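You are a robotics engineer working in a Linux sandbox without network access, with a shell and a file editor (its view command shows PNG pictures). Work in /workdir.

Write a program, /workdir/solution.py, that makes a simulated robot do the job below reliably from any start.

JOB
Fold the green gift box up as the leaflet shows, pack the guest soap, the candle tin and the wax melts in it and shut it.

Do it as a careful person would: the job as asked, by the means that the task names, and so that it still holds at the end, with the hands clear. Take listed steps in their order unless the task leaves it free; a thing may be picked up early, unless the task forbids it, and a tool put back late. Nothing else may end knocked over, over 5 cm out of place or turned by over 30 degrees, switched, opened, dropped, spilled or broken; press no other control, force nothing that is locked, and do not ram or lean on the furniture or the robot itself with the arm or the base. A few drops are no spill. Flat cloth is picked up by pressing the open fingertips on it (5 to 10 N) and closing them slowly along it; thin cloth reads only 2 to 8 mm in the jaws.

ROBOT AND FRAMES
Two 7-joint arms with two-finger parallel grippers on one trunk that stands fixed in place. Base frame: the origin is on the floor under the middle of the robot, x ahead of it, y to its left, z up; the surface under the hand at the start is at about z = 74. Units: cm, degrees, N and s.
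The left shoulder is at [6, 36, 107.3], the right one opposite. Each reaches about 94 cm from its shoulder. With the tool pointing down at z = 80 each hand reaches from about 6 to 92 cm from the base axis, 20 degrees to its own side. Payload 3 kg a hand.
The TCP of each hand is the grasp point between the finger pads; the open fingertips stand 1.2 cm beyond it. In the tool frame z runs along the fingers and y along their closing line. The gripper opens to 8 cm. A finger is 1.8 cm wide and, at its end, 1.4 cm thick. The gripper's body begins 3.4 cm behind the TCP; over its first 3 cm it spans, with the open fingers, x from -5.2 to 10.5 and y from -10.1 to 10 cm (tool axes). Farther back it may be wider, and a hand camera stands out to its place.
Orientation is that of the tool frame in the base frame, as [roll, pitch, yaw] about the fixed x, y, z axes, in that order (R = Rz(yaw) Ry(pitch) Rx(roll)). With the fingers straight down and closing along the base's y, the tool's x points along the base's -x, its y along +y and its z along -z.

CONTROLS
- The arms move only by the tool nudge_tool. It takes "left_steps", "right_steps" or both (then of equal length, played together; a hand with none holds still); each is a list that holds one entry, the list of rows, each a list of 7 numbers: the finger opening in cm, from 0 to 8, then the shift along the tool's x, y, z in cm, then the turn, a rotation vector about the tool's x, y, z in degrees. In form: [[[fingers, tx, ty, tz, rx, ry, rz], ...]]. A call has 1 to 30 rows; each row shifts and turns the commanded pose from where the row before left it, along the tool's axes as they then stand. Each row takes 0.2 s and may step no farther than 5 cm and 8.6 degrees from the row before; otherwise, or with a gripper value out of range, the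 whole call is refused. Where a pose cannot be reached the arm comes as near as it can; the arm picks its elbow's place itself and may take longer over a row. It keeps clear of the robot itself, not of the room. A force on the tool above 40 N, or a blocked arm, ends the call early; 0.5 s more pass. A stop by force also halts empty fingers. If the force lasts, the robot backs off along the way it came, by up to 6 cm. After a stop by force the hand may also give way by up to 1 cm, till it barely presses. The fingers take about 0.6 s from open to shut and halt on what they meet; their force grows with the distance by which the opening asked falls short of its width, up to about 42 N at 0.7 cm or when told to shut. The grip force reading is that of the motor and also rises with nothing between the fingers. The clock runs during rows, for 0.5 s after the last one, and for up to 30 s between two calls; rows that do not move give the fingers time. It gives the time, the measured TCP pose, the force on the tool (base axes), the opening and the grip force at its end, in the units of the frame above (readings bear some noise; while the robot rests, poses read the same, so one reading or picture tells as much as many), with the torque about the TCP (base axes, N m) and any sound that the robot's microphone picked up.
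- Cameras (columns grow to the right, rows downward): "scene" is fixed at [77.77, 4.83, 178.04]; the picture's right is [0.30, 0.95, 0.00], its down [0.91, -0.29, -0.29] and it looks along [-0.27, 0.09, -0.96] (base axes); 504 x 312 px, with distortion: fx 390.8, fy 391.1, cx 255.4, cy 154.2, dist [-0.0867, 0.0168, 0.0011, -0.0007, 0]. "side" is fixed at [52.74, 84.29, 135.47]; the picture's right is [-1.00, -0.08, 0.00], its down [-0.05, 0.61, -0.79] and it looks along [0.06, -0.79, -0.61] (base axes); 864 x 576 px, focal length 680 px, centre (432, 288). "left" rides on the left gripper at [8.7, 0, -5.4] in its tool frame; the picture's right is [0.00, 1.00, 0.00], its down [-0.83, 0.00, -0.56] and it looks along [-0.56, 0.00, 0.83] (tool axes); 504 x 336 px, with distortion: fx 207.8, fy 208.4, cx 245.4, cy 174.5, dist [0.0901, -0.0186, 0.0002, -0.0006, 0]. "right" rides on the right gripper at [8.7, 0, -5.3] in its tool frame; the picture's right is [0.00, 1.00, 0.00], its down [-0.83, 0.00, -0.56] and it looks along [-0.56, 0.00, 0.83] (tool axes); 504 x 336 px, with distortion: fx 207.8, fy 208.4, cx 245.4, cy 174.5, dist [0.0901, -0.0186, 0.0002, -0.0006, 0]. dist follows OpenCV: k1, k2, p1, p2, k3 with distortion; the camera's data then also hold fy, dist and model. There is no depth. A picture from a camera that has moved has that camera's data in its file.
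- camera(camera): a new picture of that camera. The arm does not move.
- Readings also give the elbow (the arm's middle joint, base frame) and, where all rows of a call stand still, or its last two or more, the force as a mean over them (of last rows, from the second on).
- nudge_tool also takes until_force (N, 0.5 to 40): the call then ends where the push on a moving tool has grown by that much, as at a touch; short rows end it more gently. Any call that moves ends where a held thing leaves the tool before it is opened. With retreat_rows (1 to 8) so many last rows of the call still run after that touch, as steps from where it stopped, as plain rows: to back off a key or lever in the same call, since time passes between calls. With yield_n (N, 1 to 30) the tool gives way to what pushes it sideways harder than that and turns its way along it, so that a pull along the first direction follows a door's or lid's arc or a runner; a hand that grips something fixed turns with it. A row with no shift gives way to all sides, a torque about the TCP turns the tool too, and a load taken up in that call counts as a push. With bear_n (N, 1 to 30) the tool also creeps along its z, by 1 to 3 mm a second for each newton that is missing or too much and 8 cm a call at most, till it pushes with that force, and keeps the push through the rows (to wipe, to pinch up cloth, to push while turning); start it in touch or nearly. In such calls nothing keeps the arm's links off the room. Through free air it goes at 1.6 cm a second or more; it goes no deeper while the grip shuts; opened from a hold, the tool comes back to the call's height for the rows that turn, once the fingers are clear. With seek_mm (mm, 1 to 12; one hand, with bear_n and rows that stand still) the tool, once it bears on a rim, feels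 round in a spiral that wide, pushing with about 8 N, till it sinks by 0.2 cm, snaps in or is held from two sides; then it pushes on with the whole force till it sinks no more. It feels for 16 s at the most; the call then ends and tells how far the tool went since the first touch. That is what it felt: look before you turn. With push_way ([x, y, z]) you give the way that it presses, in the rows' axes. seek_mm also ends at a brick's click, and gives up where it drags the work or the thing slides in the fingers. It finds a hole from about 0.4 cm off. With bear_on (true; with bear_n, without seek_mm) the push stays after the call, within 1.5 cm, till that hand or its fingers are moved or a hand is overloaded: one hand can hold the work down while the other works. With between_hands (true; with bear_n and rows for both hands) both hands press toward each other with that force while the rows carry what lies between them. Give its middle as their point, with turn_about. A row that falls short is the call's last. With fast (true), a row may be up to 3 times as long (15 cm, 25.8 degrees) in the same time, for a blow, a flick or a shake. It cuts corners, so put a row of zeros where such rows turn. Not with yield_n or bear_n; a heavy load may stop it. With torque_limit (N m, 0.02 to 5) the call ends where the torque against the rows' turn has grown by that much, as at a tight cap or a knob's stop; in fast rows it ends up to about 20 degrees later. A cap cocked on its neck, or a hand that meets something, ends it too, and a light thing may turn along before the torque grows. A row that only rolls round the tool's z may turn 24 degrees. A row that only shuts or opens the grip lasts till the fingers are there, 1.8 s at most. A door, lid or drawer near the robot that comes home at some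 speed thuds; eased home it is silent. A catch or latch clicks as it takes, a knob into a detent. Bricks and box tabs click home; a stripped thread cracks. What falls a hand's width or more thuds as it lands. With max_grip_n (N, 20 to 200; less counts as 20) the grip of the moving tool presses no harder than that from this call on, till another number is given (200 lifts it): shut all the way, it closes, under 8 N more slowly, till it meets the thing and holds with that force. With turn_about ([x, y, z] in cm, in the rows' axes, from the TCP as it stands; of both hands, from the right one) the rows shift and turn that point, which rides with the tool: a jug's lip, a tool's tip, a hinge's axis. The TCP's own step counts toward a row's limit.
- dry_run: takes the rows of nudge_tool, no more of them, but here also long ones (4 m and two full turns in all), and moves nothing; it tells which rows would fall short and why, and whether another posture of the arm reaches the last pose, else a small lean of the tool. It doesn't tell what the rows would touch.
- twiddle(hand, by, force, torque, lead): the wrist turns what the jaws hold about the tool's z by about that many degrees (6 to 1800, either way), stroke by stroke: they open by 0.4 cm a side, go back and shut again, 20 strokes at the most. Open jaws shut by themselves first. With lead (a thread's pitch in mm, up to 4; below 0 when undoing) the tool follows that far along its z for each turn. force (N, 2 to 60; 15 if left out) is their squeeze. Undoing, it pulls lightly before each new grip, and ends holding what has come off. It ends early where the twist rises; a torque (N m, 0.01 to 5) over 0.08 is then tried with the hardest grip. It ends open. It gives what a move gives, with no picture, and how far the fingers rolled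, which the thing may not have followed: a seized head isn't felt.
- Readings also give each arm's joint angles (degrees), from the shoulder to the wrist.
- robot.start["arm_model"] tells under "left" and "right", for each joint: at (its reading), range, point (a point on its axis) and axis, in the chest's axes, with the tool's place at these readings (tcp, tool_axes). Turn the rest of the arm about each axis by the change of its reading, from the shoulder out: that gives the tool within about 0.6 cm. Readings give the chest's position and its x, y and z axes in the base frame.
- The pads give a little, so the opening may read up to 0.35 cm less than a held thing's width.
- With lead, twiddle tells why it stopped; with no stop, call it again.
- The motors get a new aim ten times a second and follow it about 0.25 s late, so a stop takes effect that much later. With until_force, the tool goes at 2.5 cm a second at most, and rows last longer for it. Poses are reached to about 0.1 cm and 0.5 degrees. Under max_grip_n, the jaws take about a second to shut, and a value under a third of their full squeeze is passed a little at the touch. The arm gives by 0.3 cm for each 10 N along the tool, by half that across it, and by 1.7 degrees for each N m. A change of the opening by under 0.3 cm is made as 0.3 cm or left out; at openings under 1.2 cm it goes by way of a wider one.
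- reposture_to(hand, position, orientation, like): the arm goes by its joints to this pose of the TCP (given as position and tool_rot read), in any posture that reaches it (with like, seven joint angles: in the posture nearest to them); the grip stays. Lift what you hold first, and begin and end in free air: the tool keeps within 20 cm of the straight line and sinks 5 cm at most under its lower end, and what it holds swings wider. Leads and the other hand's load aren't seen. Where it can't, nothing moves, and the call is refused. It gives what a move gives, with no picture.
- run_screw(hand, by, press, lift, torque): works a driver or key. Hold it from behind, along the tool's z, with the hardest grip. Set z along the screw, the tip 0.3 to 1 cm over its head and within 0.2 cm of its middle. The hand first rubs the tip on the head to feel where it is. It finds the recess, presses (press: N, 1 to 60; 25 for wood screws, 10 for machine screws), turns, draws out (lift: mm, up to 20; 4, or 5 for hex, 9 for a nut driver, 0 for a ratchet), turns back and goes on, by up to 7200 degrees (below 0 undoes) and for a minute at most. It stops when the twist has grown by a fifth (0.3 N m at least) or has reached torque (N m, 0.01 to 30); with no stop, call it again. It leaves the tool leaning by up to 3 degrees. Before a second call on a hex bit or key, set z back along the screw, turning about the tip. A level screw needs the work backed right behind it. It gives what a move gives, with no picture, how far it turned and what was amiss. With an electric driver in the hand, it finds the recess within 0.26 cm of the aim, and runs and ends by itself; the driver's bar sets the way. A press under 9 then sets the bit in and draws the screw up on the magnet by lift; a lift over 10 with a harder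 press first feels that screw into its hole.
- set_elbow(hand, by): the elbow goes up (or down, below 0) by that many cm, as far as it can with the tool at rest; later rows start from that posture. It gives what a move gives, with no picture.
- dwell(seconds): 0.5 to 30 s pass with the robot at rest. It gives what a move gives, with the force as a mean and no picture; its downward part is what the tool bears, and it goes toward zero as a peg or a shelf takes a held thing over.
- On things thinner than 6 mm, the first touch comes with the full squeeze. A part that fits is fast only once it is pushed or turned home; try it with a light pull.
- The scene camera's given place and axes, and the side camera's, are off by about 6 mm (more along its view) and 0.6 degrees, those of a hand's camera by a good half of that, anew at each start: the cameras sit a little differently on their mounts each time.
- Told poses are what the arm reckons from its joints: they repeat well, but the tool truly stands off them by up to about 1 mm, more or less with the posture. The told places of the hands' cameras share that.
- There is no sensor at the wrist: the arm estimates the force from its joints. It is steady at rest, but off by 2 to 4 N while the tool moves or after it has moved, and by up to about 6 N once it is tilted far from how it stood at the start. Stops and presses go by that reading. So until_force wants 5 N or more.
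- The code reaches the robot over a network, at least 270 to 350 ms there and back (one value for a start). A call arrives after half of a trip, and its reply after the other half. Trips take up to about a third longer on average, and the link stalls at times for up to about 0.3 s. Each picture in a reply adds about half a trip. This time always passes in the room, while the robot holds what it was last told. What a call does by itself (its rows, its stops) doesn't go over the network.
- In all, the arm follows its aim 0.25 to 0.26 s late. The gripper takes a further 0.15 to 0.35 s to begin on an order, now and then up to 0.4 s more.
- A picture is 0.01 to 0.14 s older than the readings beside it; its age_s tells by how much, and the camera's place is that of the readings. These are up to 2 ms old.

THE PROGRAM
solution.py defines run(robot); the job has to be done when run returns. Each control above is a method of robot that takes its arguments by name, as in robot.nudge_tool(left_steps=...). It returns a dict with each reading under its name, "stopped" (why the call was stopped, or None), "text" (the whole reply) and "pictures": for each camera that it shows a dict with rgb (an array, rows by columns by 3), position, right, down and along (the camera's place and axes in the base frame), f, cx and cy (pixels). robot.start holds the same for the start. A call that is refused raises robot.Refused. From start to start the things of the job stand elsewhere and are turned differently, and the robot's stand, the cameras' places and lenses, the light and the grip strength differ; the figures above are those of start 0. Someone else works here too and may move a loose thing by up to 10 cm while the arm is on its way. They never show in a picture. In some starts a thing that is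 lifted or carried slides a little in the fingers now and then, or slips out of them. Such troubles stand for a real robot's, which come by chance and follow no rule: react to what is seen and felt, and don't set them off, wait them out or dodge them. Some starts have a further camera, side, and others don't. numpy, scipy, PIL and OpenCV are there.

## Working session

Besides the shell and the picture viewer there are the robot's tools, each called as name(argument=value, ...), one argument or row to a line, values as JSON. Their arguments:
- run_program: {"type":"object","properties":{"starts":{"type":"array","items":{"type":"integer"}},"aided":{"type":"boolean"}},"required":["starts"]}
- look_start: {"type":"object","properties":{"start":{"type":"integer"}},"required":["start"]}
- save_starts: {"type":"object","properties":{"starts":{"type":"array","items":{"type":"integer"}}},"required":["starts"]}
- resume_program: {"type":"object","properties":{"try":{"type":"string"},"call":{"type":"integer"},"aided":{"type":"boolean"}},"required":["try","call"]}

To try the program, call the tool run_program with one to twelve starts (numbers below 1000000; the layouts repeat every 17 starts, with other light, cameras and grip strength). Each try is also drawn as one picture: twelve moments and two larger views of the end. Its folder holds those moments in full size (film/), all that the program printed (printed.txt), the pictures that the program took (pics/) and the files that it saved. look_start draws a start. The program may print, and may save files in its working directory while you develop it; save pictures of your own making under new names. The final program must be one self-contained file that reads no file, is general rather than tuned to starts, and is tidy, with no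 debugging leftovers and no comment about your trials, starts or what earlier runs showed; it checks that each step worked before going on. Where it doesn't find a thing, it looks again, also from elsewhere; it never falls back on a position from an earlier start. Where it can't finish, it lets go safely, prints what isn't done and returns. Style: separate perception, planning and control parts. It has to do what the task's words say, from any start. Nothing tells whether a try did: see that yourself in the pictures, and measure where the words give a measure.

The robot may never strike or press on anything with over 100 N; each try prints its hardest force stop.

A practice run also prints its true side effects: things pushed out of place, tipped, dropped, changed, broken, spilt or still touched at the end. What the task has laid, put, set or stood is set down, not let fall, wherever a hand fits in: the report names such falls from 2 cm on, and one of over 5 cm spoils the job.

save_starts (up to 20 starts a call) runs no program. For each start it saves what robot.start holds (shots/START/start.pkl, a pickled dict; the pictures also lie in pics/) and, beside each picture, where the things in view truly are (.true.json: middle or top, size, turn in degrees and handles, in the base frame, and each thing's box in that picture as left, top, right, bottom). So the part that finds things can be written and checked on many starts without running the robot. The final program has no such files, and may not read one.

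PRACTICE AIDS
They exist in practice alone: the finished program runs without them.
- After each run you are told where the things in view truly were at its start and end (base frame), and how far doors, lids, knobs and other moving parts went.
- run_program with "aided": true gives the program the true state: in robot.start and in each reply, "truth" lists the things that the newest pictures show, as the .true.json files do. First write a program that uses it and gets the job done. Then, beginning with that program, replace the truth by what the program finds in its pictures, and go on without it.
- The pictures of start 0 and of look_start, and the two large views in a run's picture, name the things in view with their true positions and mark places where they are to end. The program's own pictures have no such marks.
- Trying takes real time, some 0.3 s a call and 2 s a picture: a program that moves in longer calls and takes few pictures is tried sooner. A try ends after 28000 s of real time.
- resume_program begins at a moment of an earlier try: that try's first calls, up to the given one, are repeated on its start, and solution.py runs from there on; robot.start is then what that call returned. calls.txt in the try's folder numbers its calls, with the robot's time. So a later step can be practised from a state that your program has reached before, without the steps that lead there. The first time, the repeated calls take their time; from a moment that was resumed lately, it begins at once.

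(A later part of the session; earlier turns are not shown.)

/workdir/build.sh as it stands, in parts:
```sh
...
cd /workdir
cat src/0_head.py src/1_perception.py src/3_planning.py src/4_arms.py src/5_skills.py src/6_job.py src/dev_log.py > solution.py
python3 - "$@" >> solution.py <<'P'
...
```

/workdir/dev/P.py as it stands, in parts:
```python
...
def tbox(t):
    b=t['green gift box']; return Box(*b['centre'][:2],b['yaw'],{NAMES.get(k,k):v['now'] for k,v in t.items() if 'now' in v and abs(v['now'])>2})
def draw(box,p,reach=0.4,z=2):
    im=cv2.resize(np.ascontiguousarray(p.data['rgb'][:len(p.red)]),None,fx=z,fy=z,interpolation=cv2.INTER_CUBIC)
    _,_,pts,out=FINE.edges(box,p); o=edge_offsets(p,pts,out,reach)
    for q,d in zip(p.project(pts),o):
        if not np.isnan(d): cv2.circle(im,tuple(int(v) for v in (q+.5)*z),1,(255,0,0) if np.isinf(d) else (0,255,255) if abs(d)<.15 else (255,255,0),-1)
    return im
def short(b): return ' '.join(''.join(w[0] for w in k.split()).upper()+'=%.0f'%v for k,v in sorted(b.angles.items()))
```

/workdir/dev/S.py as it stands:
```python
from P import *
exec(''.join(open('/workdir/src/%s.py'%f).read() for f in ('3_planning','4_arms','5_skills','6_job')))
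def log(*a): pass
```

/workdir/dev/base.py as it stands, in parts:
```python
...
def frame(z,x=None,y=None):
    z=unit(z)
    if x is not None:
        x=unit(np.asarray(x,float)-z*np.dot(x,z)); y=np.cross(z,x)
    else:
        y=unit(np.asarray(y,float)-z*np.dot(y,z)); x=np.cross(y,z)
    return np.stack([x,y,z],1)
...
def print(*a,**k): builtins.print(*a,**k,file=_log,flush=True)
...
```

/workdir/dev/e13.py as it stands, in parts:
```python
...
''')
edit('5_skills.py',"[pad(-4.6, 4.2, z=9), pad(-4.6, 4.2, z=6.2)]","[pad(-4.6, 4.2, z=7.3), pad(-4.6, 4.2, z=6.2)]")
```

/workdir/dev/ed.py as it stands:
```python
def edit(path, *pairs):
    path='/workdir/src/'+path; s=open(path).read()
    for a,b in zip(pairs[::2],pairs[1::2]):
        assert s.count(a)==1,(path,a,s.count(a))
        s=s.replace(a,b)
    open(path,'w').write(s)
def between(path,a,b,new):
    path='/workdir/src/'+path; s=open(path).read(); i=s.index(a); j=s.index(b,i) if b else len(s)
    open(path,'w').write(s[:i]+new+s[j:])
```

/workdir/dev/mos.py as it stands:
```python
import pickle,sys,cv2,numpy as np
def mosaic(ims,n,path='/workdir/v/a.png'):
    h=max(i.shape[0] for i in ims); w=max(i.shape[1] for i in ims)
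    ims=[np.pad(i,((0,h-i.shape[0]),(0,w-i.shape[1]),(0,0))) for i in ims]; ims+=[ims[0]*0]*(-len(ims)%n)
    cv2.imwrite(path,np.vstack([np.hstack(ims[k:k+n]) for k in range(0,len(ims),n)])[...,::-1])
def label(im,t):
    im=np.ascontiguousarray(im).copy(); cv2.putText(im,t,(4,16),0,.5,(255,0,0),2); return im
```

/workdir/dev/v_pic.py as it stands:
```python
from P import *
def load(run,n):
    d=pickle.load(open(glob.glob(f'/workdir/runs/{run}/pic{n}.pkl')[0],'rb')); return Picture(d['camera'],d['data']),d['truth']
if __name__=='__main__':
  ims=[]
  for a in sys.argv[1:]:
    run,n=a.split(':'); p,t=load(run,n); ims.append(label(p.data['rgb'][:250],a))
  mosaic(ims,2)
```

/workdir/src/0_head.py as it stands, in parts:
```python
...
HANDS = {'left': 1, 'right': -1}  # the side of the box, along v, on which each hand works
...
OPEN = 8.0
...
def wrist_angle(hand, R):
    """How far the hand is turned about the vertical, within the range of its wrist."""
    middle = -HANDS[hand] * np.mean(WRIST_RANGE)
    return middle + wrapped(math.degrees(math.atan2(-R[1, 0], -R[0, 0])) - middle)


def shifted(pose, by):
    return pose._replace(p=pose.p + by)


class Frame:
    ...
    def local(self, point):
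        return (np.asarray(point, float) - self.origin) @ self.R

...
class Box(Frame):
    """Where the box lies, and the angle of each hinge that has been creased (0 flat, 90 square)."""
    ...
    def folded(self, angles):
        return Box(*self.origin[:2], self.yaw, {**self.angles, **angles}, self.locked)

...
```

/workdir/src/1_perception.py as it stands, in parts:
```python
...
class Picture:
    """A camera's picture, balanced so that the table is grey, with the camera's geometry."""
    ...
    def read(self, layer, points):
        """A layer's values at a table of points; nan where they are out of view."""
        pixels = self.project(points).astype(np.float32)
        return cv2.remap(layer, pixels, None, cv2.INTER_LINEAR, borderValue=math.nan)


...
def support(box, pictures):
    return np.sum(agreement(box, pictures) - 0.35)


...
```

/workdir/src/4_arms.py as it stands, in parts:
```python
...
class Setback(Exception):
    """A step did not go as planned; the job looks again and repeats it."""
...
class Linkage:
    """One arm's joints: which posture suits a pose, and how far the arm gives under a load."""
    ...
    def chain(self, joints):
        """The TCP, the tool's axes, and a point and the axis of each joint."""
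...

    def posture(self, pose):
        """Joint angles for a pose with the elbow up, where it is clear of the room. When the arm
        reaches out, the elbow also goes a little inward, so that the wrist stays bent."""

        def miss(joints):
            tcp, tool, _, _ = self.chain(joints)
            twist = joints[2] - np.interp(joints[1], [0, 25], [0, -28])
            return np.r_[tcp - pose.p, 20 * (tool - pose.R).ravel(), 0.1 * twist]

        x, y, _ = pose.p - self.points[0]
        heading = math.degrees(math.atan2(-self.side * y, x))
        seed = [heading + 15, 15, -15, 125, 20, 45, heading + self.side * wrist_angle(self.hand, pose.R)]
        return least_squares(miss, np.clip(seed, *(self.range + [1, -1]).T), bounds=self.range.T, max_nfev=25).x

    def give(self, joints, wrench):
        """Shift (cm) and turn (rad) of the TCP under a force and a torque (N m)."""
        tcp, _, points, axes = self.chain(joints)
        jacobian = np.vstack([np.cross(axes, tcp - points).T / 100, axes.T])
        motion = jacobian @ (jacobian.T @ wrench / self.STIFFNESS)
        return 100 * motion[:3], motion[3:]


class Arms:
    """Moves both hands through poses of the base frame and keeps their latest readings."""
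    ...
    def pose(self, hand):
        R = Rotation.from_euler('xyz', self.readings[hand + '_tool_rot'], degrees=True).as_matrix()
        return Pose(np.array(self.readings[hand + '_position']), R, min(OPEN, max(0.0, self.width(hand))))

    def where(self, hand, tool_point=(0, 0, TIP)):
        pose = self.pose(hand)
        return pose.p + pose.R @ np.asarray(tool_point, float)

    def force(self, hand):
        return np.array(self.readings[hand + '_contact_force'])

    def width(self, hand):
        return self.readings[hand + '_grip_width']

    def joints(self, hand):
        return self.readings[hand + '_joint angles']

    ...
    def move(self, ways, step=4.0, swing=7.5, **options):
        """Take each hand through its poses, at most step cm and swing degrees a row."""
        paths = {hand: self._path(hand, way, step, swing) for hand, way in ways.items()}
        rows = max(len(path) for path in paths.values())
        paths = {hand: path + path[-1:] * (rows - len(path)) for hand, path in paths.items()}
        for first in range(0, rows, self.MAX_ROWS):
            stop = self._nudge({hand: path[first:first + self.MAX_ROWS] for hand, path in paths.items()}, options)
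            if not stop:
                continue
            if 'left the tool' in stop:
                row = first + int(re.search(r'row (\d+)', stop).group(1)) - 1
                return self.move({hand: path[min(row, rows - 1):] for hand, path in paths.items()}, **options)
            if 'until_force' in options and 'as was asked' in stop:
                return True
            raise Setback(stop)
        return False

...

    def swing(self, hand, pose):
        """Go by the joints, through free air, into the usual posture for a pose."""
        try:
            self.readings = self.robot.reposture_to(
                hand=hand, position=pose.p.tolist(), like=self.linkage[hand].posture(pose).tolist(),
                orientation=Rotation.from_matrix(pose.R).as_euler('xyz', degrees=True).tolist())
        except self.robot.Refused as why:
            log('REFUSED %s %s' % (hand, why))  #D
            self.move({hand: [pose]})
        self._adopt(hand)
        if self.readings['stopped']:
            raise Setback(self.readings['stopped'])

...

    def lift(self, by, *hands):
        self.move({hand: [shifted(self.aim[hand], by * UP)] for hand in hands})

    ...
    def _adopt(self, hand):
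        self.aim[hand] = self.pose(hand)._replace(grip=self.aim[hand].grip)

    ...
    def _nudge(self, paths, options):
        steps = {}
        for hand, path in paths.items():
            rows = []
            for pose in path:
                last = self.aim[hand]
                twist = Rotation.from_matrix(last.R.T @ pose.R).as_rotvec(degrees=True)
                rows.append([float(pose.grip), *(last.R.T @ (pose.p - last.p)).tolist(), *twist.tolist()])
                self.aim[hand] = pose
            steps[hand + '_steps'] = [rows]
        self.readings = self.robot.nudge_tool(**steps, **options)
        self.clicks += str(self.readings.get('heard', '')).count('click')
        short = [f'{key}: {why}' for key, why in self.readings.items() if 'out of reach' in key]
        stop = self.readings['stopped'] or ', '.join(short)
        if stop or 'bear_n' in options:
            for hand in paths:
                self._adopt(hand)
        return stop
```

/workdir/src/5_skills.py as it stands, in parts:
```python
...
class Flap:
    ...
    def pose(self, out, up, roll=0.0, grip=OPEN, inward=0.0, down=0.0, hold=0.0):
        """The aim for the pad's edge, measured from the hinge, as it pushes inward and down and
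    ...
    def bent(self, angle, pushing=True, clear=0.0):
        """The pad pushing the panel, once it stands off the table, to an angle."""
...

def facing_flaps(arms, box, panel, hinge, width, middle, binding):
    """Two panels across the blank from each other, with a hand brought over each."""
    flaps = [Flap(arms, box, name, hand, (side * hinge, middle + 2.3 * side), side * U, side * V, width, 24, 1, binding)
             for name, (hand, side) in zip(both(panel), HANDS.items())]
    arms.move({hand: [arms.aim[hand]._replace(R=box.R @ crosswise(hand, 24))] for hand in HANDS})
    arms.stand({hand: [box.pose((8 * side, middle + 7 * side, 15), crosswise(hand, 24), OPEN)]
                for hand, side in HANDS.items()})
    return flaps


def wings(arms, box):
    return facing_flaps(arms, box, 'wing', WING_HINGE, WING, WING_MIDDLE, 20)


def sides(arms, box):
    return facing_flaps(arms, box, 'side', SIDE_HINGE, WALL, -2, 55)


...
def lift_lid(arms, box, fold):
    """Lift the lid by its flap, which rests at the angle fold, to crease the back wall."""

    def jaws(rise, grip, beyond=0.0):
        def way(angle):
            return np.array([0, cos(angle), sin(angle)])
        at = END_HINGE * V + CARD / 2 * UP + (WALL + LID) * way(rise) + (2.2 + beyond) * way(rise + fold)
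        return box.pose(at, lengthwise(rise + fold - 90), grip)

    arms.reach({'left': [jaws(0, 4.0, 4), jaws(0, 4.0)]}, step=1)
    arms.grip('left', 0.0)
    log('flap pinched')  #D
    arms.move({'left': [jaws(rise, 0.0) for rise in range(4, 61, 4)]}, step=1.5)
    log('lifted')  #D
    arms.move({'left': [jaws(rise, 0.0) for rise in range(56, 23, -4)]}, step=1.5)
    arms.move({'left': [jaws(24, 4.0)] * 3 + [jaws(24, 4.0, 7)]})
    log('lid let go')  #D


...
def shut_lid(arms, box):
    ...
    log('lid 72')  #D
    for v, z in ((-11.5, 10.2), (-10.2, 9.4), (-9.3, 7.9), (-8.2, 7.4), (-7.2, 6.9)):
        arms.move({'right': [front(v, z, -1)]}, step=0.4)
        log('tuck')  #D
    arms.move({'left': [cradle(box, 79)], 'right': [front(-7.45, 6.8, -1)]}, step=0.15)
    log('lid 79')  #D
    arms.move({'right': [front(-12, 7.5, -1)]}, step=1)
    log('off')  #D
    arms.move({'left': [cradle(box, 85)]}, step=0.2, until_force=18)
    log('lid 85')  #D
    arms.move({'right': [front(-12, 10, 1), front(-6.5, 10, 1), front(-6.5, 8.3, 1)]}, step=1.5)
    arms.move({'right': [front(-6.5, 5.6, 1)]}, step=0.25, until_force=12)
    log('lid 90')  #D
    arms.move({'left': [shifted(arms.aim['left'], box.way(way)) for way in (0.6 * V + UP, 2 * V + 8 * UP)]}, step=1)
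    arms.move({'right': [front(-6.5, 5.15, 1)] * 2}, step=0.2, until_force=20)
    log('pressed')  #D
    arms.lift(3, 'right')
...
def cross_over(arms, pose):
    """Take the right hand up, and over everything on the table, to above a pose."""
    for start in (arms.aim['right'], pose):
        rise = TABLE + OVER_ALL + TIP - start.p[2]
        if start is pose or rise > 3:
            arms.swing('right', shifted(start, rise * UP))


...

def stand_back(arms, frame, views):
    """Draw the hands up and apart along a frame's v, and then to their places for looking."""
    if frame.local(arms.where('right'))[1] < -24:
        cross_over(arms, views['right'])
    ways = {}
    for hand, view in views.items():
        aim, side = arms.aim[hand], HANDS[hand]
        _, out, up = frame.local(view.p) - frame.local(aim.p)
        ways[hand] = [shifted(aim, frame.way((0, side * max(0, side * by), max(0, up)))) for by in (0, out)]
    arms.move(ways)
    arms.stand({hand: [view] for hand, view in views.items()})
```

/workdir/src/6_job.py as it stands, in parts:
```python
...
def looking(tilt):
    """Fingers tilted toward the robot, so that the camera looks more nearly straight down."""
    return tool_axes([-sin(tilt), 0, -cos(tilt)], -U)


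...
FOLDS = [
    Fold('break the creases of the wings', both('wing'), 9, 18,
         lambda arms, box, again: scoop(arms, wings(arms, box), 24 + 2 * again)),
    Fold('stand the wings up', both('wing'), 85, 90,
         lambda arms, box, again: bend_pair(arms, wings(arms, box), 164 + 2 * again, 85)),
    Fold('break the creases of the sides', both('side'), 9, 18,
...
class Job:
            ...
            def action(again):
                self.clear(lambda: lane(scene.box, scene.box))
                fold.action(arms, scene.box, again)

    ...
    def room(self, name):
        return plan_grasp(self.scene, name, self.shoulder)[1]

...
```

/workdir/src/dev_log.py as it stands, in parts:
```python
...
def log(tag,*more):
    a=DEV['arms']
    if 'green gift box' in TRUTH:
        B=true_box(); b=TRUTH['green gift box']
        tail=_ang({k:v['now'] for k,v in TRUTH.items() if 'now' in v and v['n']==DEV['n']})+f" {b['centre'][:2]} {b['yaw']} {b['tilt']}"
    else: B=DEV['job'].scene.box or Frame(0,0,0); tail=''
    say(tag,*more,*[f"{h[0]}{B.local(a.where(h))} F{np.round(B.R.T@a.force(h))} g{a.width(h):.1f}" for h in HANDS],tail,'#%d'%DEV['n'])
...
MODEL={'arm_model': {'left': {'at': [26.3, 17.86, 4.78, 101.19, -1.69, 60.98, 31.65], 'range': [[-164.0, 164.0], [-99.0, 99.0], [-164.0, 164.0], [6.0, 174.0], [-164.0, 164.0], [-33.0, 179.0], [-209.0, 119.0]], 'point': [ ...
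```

```bash
cd /workdir/dev; cat > iksim.py <<'E'
from S import *
import ast
exec(open('/workdir/src/dev_log.py').read().split('\nMODEL=')[-1].join(['MODEL=','']))
L={h:Linkage(MODEL,h) for h in HANDS}
def readq(run):
    R={}
    for l in open(f'/workdir/runs/{run}/q.txt'):
        a=re.findall(r'\[[^\]]*\]',l); R[int(l.split()[0])]=(l.split()[1],dict(left=np.array(ast.literal_eval(a[0]),float),right=np.array(ast.literal_eval(a[3]),float)))
    return R
def step(h,q,p,R,W=np.ones(7),it=3):
    for _ in range(it):
        t,T,pts,ax=L[h].chain(q); J=np.vstack([np.cross(ax,t-pts).T/100,ax.T])
        e=np.r_[(p-t)/100,Rotation.from_matrix(R@T.T).as_rotvec()]
        q=q+np.degrees(W*(J.T@np.linalg.solve((J*W)@J.T+1e-5*np.eye(6),e)))
    return q
def follow(h,q,q2,W=np.ones(7),n=10):
    t,T,_,_=L[h].chain(q); t2,T2,_,_=L[h].chain(q2); rv=Rotation.from_matrix(T2@T.T).as_rotvec()
    for k in np.arange(1,n+1)/n: q=step(h,q,t+k*(t2-t),Rotation.from_rotvec(k*rv).as_matrix()@T,W,2)
    return q
if __name__=='__main__':
    R=readq('086_start13')
    for a,b in [(121,122),(123,126),(126,127),(128,129),(129,130),(135,136),(136,137),(137,138),(138,139),(139,140),(140,141)]:
        for h in HANDS:
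            q,q2=R[a][1][h],R[b][1][h]; print(a,h[0],q.astype(int),q2.astype(int),'pred',follow(h,q,q2).round().astype(int))
E
python3 iksim.py; awk '$1>=97 && $1<=112' ../runs/084_start13/q.txt | sed 's/, /,/g; s/nudge_tool//'| cut -c1-130
```

```text
121 l [   8   14   -3  137   44   36 -126] [   8    1   -5  138   34   47 -114] pred [   8    1   -5  138   34   47 -114]
121 r [ 83  37 -21 107  56  24 -68] [ 74 -20 -35 162  20  19 -67] pred [ 69 -19 -29 162  25  20 -71]
123 l [ 10   8   2 125   3  67   8] [  12   -2   -4  141   36   43 -111] pred [   8   -2    0  141   36   43 -111]
123 r [ 44  14 -17 116  15  68  22] [ 39   3 -10 138  40  34 -93] pred [ 39   3 -10 138  40  34 -93]
126 l [  12   -2   -4  141   36   43 -111] [  22   13    6  132   42   31 -100] pred [  22   13    6  132   42   31 -100]
126 r [ 39   3 -10 138  40  34 -93] [ 47  -3  -1 155  58  19 -97] pred [ 48  -3  -2 155  58  19 -97]
128 l [  40   13  -13  132   48   34 -104] [  37   34   -6  117   55   32 -106] pred [  39   34   -8  117   56   33 -107]
128 r [ 47  -3  -1 155  58  19 -97] [  57   22    0  138  108   10 -140] pred [  52   22    5  138  108    8 -141]
129 l [  37   34   -6  117   55   32 -106] [  37   37   -6  116   58   31 -109] pred [  36   37   -5  116   57   31 -109]
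129 r [  57   22    0  138  108   10 -140] [  58   26   -2  136  114   11 -146] pred [  58   26   -2  136  114   11 -146]
135 l [  36   37   -2  119   64   23 -116] [  35   36    0  120   68   19 -121] pred [  35   36    0  120   68   19 -121]
135 r [  54   27    0  137   97   14 -130] [  53   26    0  138   90   17 -124] pred [  53   26    0  138   90   17 -124]
136 l [  35   36    0  120   68   19 -121] [  34   36    3  120   72   15 -126] pred [  34   36    2  120   72   15 -126]
136 r [  53   26    0  138   90   17 -124] [  52   25   -2  138   84   21 -117] pred [  52   25   -2  138   84   21 -117]
137 l [  34   36    3  120   72   15 -126] [  33   36    5  121   78   11 -132] pred [  33   36    5  121   78   11 -132]
137 r [  52   25   -2  138   84   21 -117] [  28   26   20  139   68   16 -107] pred [  52   25   -3  138   78   25 -112]
138 l [  33   36    5  121   78   11 -132] [  31   36    8  120   87    7 -142] pred [  31   36    8  120   87    7 -142]
138 r [  28   26   20  139   68   16 -107] [ 15  28  30 140  55  15 -97] pred [  28   26   18  139   64   20 -103]
139 l [  31   36    8  120   87    7 -142] [  32   36    9  119   98    6 -153] pred [  31   36   10  119   98    5 -153]
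139 r [ 15  28  30 140  55  15 -97] [  5  30  38 140  43  16 -88] pred [ 15  27  29 139  53  20 -95]
140 l [  32   36    9  119   98    6 -153] [  17   39   24  114  120   -4 -184] pred [  34   35    6  119  110    5 -166]
140 r [  5  30  38 140  43  16 -88] [  6  30  36 138  41  21 -86] pred [  6  30  36 138  41  21 -86]
97  [29,9,-4,138,46,32,-105] e[18,30,137] p[51,12,90] [52,-2,0,155,61,16,-94] e[10,-31,139] p[35,-3,90]
98  [32,31,-1,124,56,28,-111] e[26,24,130] p[53,6,79] [62,24,0,136,113,8,-139] e[16,-18,133] p[33,3,79]
99  [31,34,0,122,58,27,-113] e[27,23,129] p[53,6,76] [64,28,-3,134,119,10,-145] e[16,-16,131] p[33,3,76]
100  [31,35,1,122,59,26,-114] e[27,23,129] p[53,6,76] [65,29,-4,133,121,10,-147] e[16,-16,131] p[33,3,76]
101  [30,34,1,123,60,25,-115] e[27,23,129] p[52,6,76] [64,29,-3,132,118,10,-145] e[16,-16,131] p[34,2,76]
102  [30,34,3,124,62,22,-118] e[27,23,129] p[52,6,76] [62,29,-2,133,113,11,-140] e[17,-16,131] p[34,2,76]
103  [30,34,3,124,63,22,-118] e[27,23,129] p[52,6,76] [62,29,-2,133,114,11,-140] e[17,-16,131] p[34,2,76]
104  [31,34,3,125,66,20,-121] e[27,23,129] p[52,6,76] [59,28,0,135,104,13,-132] e[17,-17,131] p[34,2,76]
105  [29,33,6,126,72,16,-127] e[27,23,129] p[52,6,76] [57,27,0,136,96,15,-124] e[18,-18,132] p[34,2,76]
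106  [28,33,8,126,78,12,-134] e[27,24,129] p[52,6,76] [56,26,0,136,89,18,-117] e[18,-18,132] p[34,2,76]
107  [27,33,10,126,82,10,-139] e[27,24,129] p[52,6,76] [35,27,18,137,76,14,-109] e[22,-22,132] p[34,2,77]
108  [26,33,11,126,86,8,-143] e[27,24,129] p[52,6,77] [29,28,23,138,68,16,-102] e[23,-23,132] p[35,2,77]
109  [26,33,13,125,96,6,-154] e[27,24,129] p[51,6,77] [15,30,34,139,53,14,-91] e[26,-26,131] p[35,2,77]
110  [28,33,11,124,109,6,-167] e[26,24,130] p[51,6,77] [6,33,41,139,39,15,-81] e[28,-28,130] p[35,2,77]
111  [32,25,-2,125,50,31,-105] e[24,25,132] p[54,6,83] [4,23,53,150,44,-6,-81] e[22,-28,134] p[33,3,83]
112  [19,4,-16,133,33,51,-111] e[16,35,138] p[55,28,95] [2,-24,48,159,67,35,-93] e[-2,-30,138] p[33,-6,95]
```

```bash
cd /workdir/dev; cat > kinsim.py <<'E'
from iksim import *
def seg(a,b,c,d):
    s=np.linspace(0,1,8)[:,None]; P=a+s*(b-a); Q=c+s*(d-c); return np.linalg.norm(P[:,None]-Q[None],axis=2).min()
class Bot:
    class Refused(Exception): pass
    def __init__(s,q):
        s.q=dict(q); s.g={h:8 for h in HANDS}; s.reset(); s.start={**MODEL,**s.read()}; s.cmd={h:L[h].chain(s.q[h])[:2] for h in HANDS}
    def reset(s): s.m=dict(margin=(999,''),spin=(0,''),elbow=0,apart=999,miss=0,sw=0)
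    def read(s,stopped=None):
        r={'stopped':stopped}
        for h in HANDS:
            t,T,_,_=L[h].chain(s.q[h]); r.update({h+'_position':t,h+'_tool_rot':Rotation.from_matrix(T).as_euler('xyz',degrees=True),h+'_contact_force':[0,0,0],h+'_grip_width':s.g[h],h+'_joint angles':s.q[h]})
        return r
    def note(s):
        C={h:L[h].chain(s.q[h]) for h in HANDS}
        for h in HANDS:
            d=np.minimum(s.q[h]-L[h].range[:,0],L[h].range[:,1]-s.q[h]); d[3]*=3; s.m['margin']=min(s.m['margin'],(int(d.min()),h[0]+str(d.argmin()+1)))
        s.m['elbow']=min(s.m['elbow'],round(float(C['right'][2][3][1])))
        S={h:[(C[h][2][3],C[h][2][4]),(C[h][2][4],C[h][2][6])] for h in HANDS}
        s.m['apart']=min(s.m['apart'],round(min(seg(*a,*b) for a in S['left'] for b in S['right'])))
    def nudge_tool(s,**k):
        rows={h:k[h+'_steps'][0] for h in HANDS if h+'_steps' in k}; n=len(next(iter(rows.values()))); stop=None
        if k.get('until_force')==5: n=int(n*.6); stop='as was asked'
        for i in range(n):
            for h,r in rows.items():
                p,R=s.cmd[h]; g,*v=r[i]; p=p+R@v[:3]; R=R@Rotation.from_rotvec(v[3:],degrees=True).as_matrix(); s.cmd[h]=(p,R); s.g[h]=g
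                q=step(h,s.q[h],p,R); d=abs(q-s.q[h]); s.m['spin']=max(s.m['spin'],(int(d.max()/max(1,np.linalg.norm(v[3:])/3,np.linalg.norm(v[:3]))),h[0]+str(d.argmax()+1))); s.q[h]=q
            s.note()
        return s.read(stop)
    def reposture_to(s,hand,position,orientation,like):
        q0=s.q[hand]; s.m['sw']+=1
        for k in np.linspace(0,1,6): s.q[hand]=q0+k*(np.array(like)-q0); s.note()
        s.cmd[hand]=L[hand].chain(s.q[hand])[:2]; s.m['miss']=max(s.m['miss'],round(np.linalg.norm(s.cmd[hand][0]-position),1)); return s.read()
def views(box,up):
    u,axes=(6,looking(20)); return {'left':box.pose((u,37,27) if up else (u,22,20),axes,OPEN),'right':box.pose((u,-12,20),axes,OPEN)}
def trial(x,y,yaw,only=None):
    steps=[(f.what[-14:],(lambda a,b,f=f:f.action(a,b,0)),dict.fromkeys(f.hinges,f.usual)) for f in FOLDS]+[('lock',lock_front,{}),('back',crease_back,{'back wall':33}),('shut',shut_lid,{})]
    box=Box(x,y,yaw); out=[]
    for i,(tag,act,res) in enumerate(steps):
        if only is None or i in only:
            bot=Bot({h:L[h].posture(p) for h,p in views(box,box['back wall']).items()}); a=Arms(bot); a.clicks=2
            act(a,box); stand_back(a,box,views(box,res.get('back wall') or box['back wall'])); out.append((tag,bot.m))
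        box=box.folded(res)
    return out
def show(places,only=None):
    R=[trial(*p,only) for p in places]
    for i in range(len(R[0])): print('%-15s'%R[0][i][0],*['m%3d%s s%2d%s e%d a%2d %s|'%(*r[i][1]['margin'],*r[i][1]['spin'],r[i][1]['elbow'],r[i][1]['apart'],'!' if r[i][1]['miss']>.2 else ' ') for r in R])
PL=[(43,2.5,-2),(46,4,4),(52,6,2),(62,6,3)]
if __name__=='__main__': show(PL)
E
time python3 kinsim.py
```

```text
s of the wings  m 20r4 s 6l7 e-44 a13  | m 27l7 s 6l7 e-41 a13  | m 41r2 s 4r7 e-34 a13  | m 27r2 s 4r7 e-26 a13  |
d the wings up  m 23r4 s 5r7 e-44 a13  | m 46r2 s 5r7 e-41 a13  | m 38r2 s 4r7 e-34 a13  | m 25r2 s 4l7 e-26 a13  |
s of the sides  m 21r4 s11l5 e-40 a12  | m 30l6 s13l5 e-37 a12  | m 40r6 s 5r7 e-33 a12  | m 40l2 s 4r7 e-28 a13  |
d the sides up  m 29r4 s 5r7 e-39 a13  | m 44r6 s 5r7 e-36 a13  | m 41r6 s 5r7 e-32 a13  | m 40l2 s 4r7 e-28 a13  |
e back ears in  m 11l4 s 6l5 e-34 a22  | m 17l4 s 6l5 e-31 a22  | m 34l4 s 5r6 e-26 a22  | m 45l2 s 8r4 e-20 a21  |
 front ears in  m 25r4 s 6r5 e-35 a23  | m 42l6 s 5r5 e-32 a23  | m 48l6 s 4r7 e-29 a23  | m 35r2 s 5l6 e-27 a23  |
the inner wall  m 37l6 s 6l5 e-37 a33  | m 37l6 s 6l5 e-33 a33  | m 46l6 s 5r4 e-27 a31  | m 42r2 s 8r4 e-21 a29  |
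the front wall  m 43l6 s 7r5 e-35 a20  | m 44l6 s 5r5 e-33 a20  | m 50l6 s 5r6 e-29 a20  | m 46r2 s 9r4 e-24 a20  |
lock            m 45l6 s 7r7 e-35 a18  | m 44l6 s 5r7 e-31 a18  | m 51l6 s 5r6 e-26 a18  | m 46r2 s 8r4 e-23 a18  |
back            m 33l4 s 8l1 e-34 a25  | m 29l4 s 9l1 e-31 a24  | m 45l6 s 5r6 e-26 a24  | m 46r2 s 8r4 e-20 a23  |
shut            m 44l6 s 9r7 e-34 a22  | m 44l6 s 7r7 e-32 a22  | m 51l6 s 6r7 e-30 a22  | m 41r2 s 5r7 e-29 a22  |
real	0m16.623s
user	0m16.673s
sys	0m0.036s
```

```bash
cd /workdir/dev; cat > e14.py <<'E'
from ed import *
between('4_arms.py','    def posture(','    def give(','''    def posture(self, pose, elbow_out=False):
        """Joint angles for a pose with the elbow up, where it is clear of the room. As the arm
        reaches down, the elbow goes a little inward or outward, so that the wrist stays bent."""

        def miss(joints):
            tcp, tool, _, _ = self.chain(joints)
            twist = 45 if elbow_out else np.interp(joints[1], [0, 25], [0, -28])
            return np.r_[tcp - pose.p, 20 * (tool - pose.R).ravel(), 0.1 * (joints[2] - twist)]

        x, y, _ = pose.p - self.points[0]
        heading = math.degrees(math.atan2(-self.side * y, x))
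        seed = [heading, 15, 0, 125, 20, 45, heading + self.side * wrist_angle(self.hand, pose.R)]
        return least_squares(miss, np.clip(seed, *(self.range + [1, -1]).T), bounds=self.range.T, max_nfev=25).x

''')
between('4_arms.py','    def swing(','    def lift(','''    def swing(self, hand, pose, elbow_out=False):
        """Go by the joints, through free air, into the usual posture for a pose."""
        try:
            self.readings = self.robot.reposture_to(
                hand=hand, position=pose.p.tolist(), like=self.linkage[hand].posture(pose, elbow_out).tolist(),
                orientation=Rotation.from_matrix(pose.R).as_euler('xyz', degrees=True).tolist())
        except self.robot.Refused as why:
            log('REFUSED %s %s' % (hand, why))  #D
            self.move({hand: [pose]})
        self._adopt(hand)
        if self.readings['stopped']:
            raise Setback(self.readings['stopped'])

    def stand(self, ways, elbow_out=False):
        """Go through free air, and take up each arm's usual posture at the end of its way."""
        self.move(ways)
        for hand in ways:
            if abs(self.linkage[hand].posture(self.aim[hand], elbow_out) - self.joints(hand)).max() > 15:
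                self.swing(hand, self.aim[hand], elbow_out)

''')
edit('5_skills.py',
"def facing_flaps(arms, box, panel, hinge, width, middle, binding):","def facing_flaps(arms, box, panel, hinge, width, middle, binding, elbow_out):",
"""                for hand, side in HANDS.items()})
    return flaps""","""                for hand, side in HANDS.items()}, elbow_out)
    return flaps""",
"WING_MIDDLE, 20)","WING_MIDDLE, 20, False)","WALL, -2, 55)","WALL, -2, 55, True)")
between('5_skills.py','def stand_back(',None,'''def stand_back(arms, frame, views):
    """Draw the hands up and apart along a frame's v, and then to their places for looking."""
    if frame.local(arms.where('right'))[1] < -24:
        cross_over(arms, views['right'])
    ways = {}
    for hand, view in views.items():
        aim, side = arms.aim[hand], HANDS[hand]
        _, out, up = frame.local(view.p) - frame.local(aim.p)
        ways[hand] = [shifted(aim, frame.way((0, side * np.clip(side * by, 0, 9), max(0, up)))) for by in (0, out)]
    arms.move(ways)
    arms.swing('right', views['right'])
    arms.stand({hand: [view] for hand, view in views.items()})
''')
E
python3 e14.py; python3 kinsim.py
```

```text
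s of the wings  m 28l7 s 6l7 e-32 a13  | m 27l7 s 6l7 e-30 a13  | m 41r2 s 4r7 e-28 a13  | m 27r2 s 4l7 e-26 a13  |
d the wings up  m 45r6 s 5r7 e-32 a13  | m 46r2 s 5r7 e-30 a13  | m 38r2 s 4r7 e-28 a13  | m 25r2 s 4l7 e-26 a13  |
s of the sides  m 13l6 s16r5 e-34 a14  | m 11r6 s 5r7 e-33 a14  | m 21l6 s 4r7 e-31 a14  | m 34l6 s 4l7 e-35 a15  |
d the sides up  m 27r6 s10r7 e-34 a14  | m 13r6 s 5r7 e-32 a14  | m 24r6 s 4r7 e-31 a14  | m 35l2 s 4l7 e-35 a14  |
e back ears in  m 11l4 s 6l5 e-34 a22  | m 17l4 s 6l5 e-31 a22  | m 34l4 s 4l7 e-26 a22  | m 45l2 s 5r4 e-20 a21  |
 front ears in  m 25r4 s 6r5 e-35 a23  | m 42l6 s 5r5 e-32 a23  | m 48l6 s 4r7 e-29 a23  | m 35r2 s 5l6 e-27 a23  |
the inner wall  m 37l6 s 6l5 e-37 a33  | m 37l6 s 6l5 e-33 a33  | m 46l6 s 3r6 e-27 a31  | m 42r2 s 5r4 e-21 a29  |
the front wall  m 43l6 s 7r5 e-35 a20  | m 44l6 s 5r5 e-33 a20  | m 50l6 s 4r5 e-29 a20  | m 46r2 s 6r4 e-24 a20  |
lock            m 45l6 s 7r7 e-35 a18  | m 44l6 s 5r7 e-31 a18  | m 51l6 s 4r7 e-26 a18  | m 46r2 s 6r4 e-23 a18  |
back            m 33l4 s 8l1 e-34 a25  | m 29l4 s 9l1 e-31 a24  | m 45l6 s 5l7 e-26 a24  | m 46r2 s 5r4 e-20 a23  |
shut            m 44l6 s 9r7 e-34 a22  | m 44l6 s 7r7 e-32 a22  | m 51l6 s 6r7 e-30 a22  | m 46r2 s 5r7 e-29 a22  |
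```

```bash
cd /workdir/dev; cat > v_fit.py <<'E'
from P import *
from v_pic import load
import glob
def mounts_of(run): 
    f=sorted(glob.glob(f'/workdir/runs/{run}/state*.pkl'),key=lambda f:int(f.split('state')[-1][:-4]))[-1]; return pickle.load(open(f,'rb'))['mounts']
def pair(run,n):
    m=mounts_of(run); o=[]
    for k in (n-1,n):
        d=pickle.load(open(f'/workdir/runs/{run}/pic{k}.pkl','rb')); o.append(Picture(d['camera'],d['data'],m[d['camera']]))
    return o,tbox(d['truth'])
if __name__=='__main__':
    run,n,h=sys.argv[1],int(sys.argv[2]),sys.argv[3]; ps,T=pair(run,n)
    print(short(T)); print([(a,round(float(support(T.folded({h:a}),ps)))) for a in range(0,105,4)])
    mosaic([draw(T.folded({h:float(a)}),ps[0]) for a in sys.argv[4:]],2)
E
python3 v_fit.py 086_start9 85 'near wing' 16 49
```

```text
FW=17 NW=16
[(0, 143), (4, 145), (8, 144), (12, 139), (16, 138), (20, 138), (24, 138), (28, 137), (32, 135), (36, 138), (40, 139), (44, 137), (48, 129), (52, 128), (56, 127), (60, 126), (64, 126), (68, 126), (72, 126), (76, 126), (80, 124), (84, 124), (88, 123), (92, 123), (96, 121), (100, 115), (104, 120)]
```

View /workdir/v/a.png

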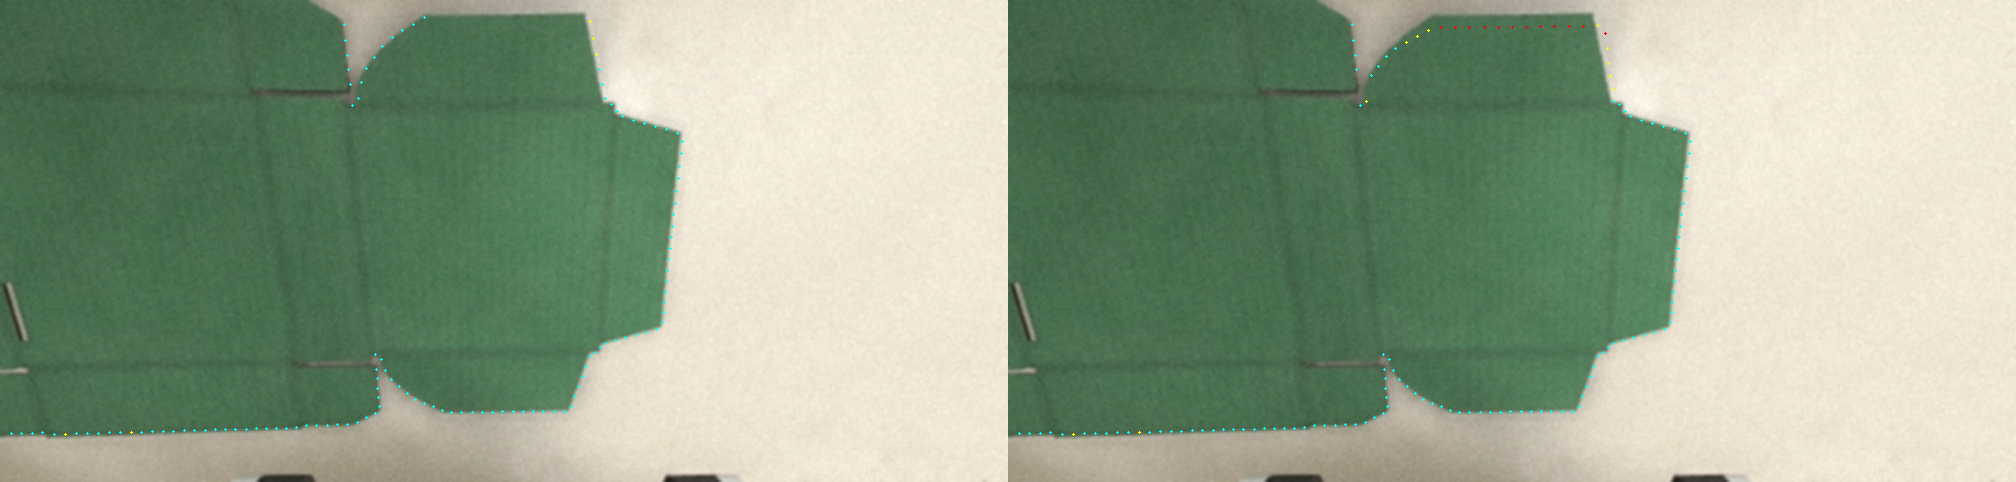

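```bash
cd /workdir/dev; cat > t_tw.py <<'E'
from kinsim import *
import kinsim
base=Linkage.posture
def mk(tl,tr):
    def posture(self,pose,elbow_out=False):
        if not elbow_out: return base(self,pose)
        tw=tl if self.hand=='left' else tr
        def miss(j):
            tcp,tool,_,_=self.chain(j); return np.r_[tcp-pose.p,20*(tool-pose.R).ravel(),0.1*(j[2]-tw)]
        x,y,_=pose.p-self.points[0]; hd=math.degrees(math.atan2(-self.side*y,x))
        return least_squares(miss,np.clip([hd-tw,15,tw,125,20,45,hd+self.side*wrist_angle(self.hand,pose.R)],*(self.range+[1,-1]).T),bounds=self.range.T,max_nfev=25).x
    return posture
for tl,tr in [(30,30),(45,45),(60,60),(75,75),(60,0),(60,-30)]:
    Linkage.posture=mk(tl,tr); print(tl,tr); show([(43,2.5,-2),(45,3,0),(48,4.5,2),(52,6,2)],[2,3])
E
python3 t_tw.py
```

```text
30 30
s of the sides  m 12l6 s10r5 e-34 a14  | m-12r6 s11r1 e-46 a13  | m 10r6 s12r3 e-34 a14  | m 21l6 s 4r7 e-32 a14  |
d the sides up  m 27r6 s10r7 e-33 a14  | m 29r6 s 7r7 e-33 a14  | m 12r6 s 5r7 e-33 a14  | m 25r6 s 4r7 e-32 a14  |
45 45
s of the sides  m 13l6 s16r5 e-34 a14  | m  2r6 s 8r6 e-34 a14  | m 15r6 s 5r7 e-32 a14  | m 21l6 s 4r7 e-31 a14  |
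d the sides up  m 27r6 s10r7 e-34 a14  | m  2r6 s 6r3 e-33 a14  | m 17r6 s 5r7 e-32 a14  | m 24r6 s 4r7 e-31 a14  |
60 60
s of the sides  m -1r6 s 6r6 e-34 a14  | m  7r6 s 5r7 e-33 a14  | m 17l6 s 5r7 e-32 a14  | m 21l6 s 4r7 e-33 a14  |
d the sides up  m  0r6 s 5r7 e-33 a14  | m  9r6 s 5r7 e-32 a14  | m 18r6 s 5r7 e-31 a14  | m 24r6 s 4r7 e-33 a14  |
75 75
s of the sides  m 14r4 s21l5 e-46 a15  | m  9r6 s11r1 e-36 a14  | m 17r6 s 7l5 e-33 a14  | m 24r6 s 6l5 e-50 a15  |
d the sides up  m 36l2 s 7r3 e-33 a14  | m 11r6 s 6r2 e-33 a14  | m 18r6 s 5r7 e-33 a14  | m 25l2 s 4r7 e-49 a14  |
60 0
s of the sides  m 13l6 s 5r7 e-40 a14  | m 15l6 s 5r7 e-38 a14  | m 17l6 s 5r7 e-36 a15  | m 21l6 s 4r7 e-33 a15  |
d the sides up  m 29r4 s 5r7 e-39 a14  | m 34l6 s 5r7 e-37 a14  | m 36l6 s 5r7 e-35 a14  | m 41r6 s 4r7 e-32 a14  |
60 -30
s of the sides  m 13l6 s 6r5 e-44 a15  | m 15l6 s 5r7 e-42 a15  | m 17l6 s 5r7 e-39 a15  | m 21l6 s 4r7 e-35 a15  |
d the sides up  m 24r4 s 5r7 e-43 a14  | m 34l6 s 5r7 e-41 a14  | m 36l6 s 5r7 e-38 a14  | m 42l6 s 4r7 e-33 a14  |
```

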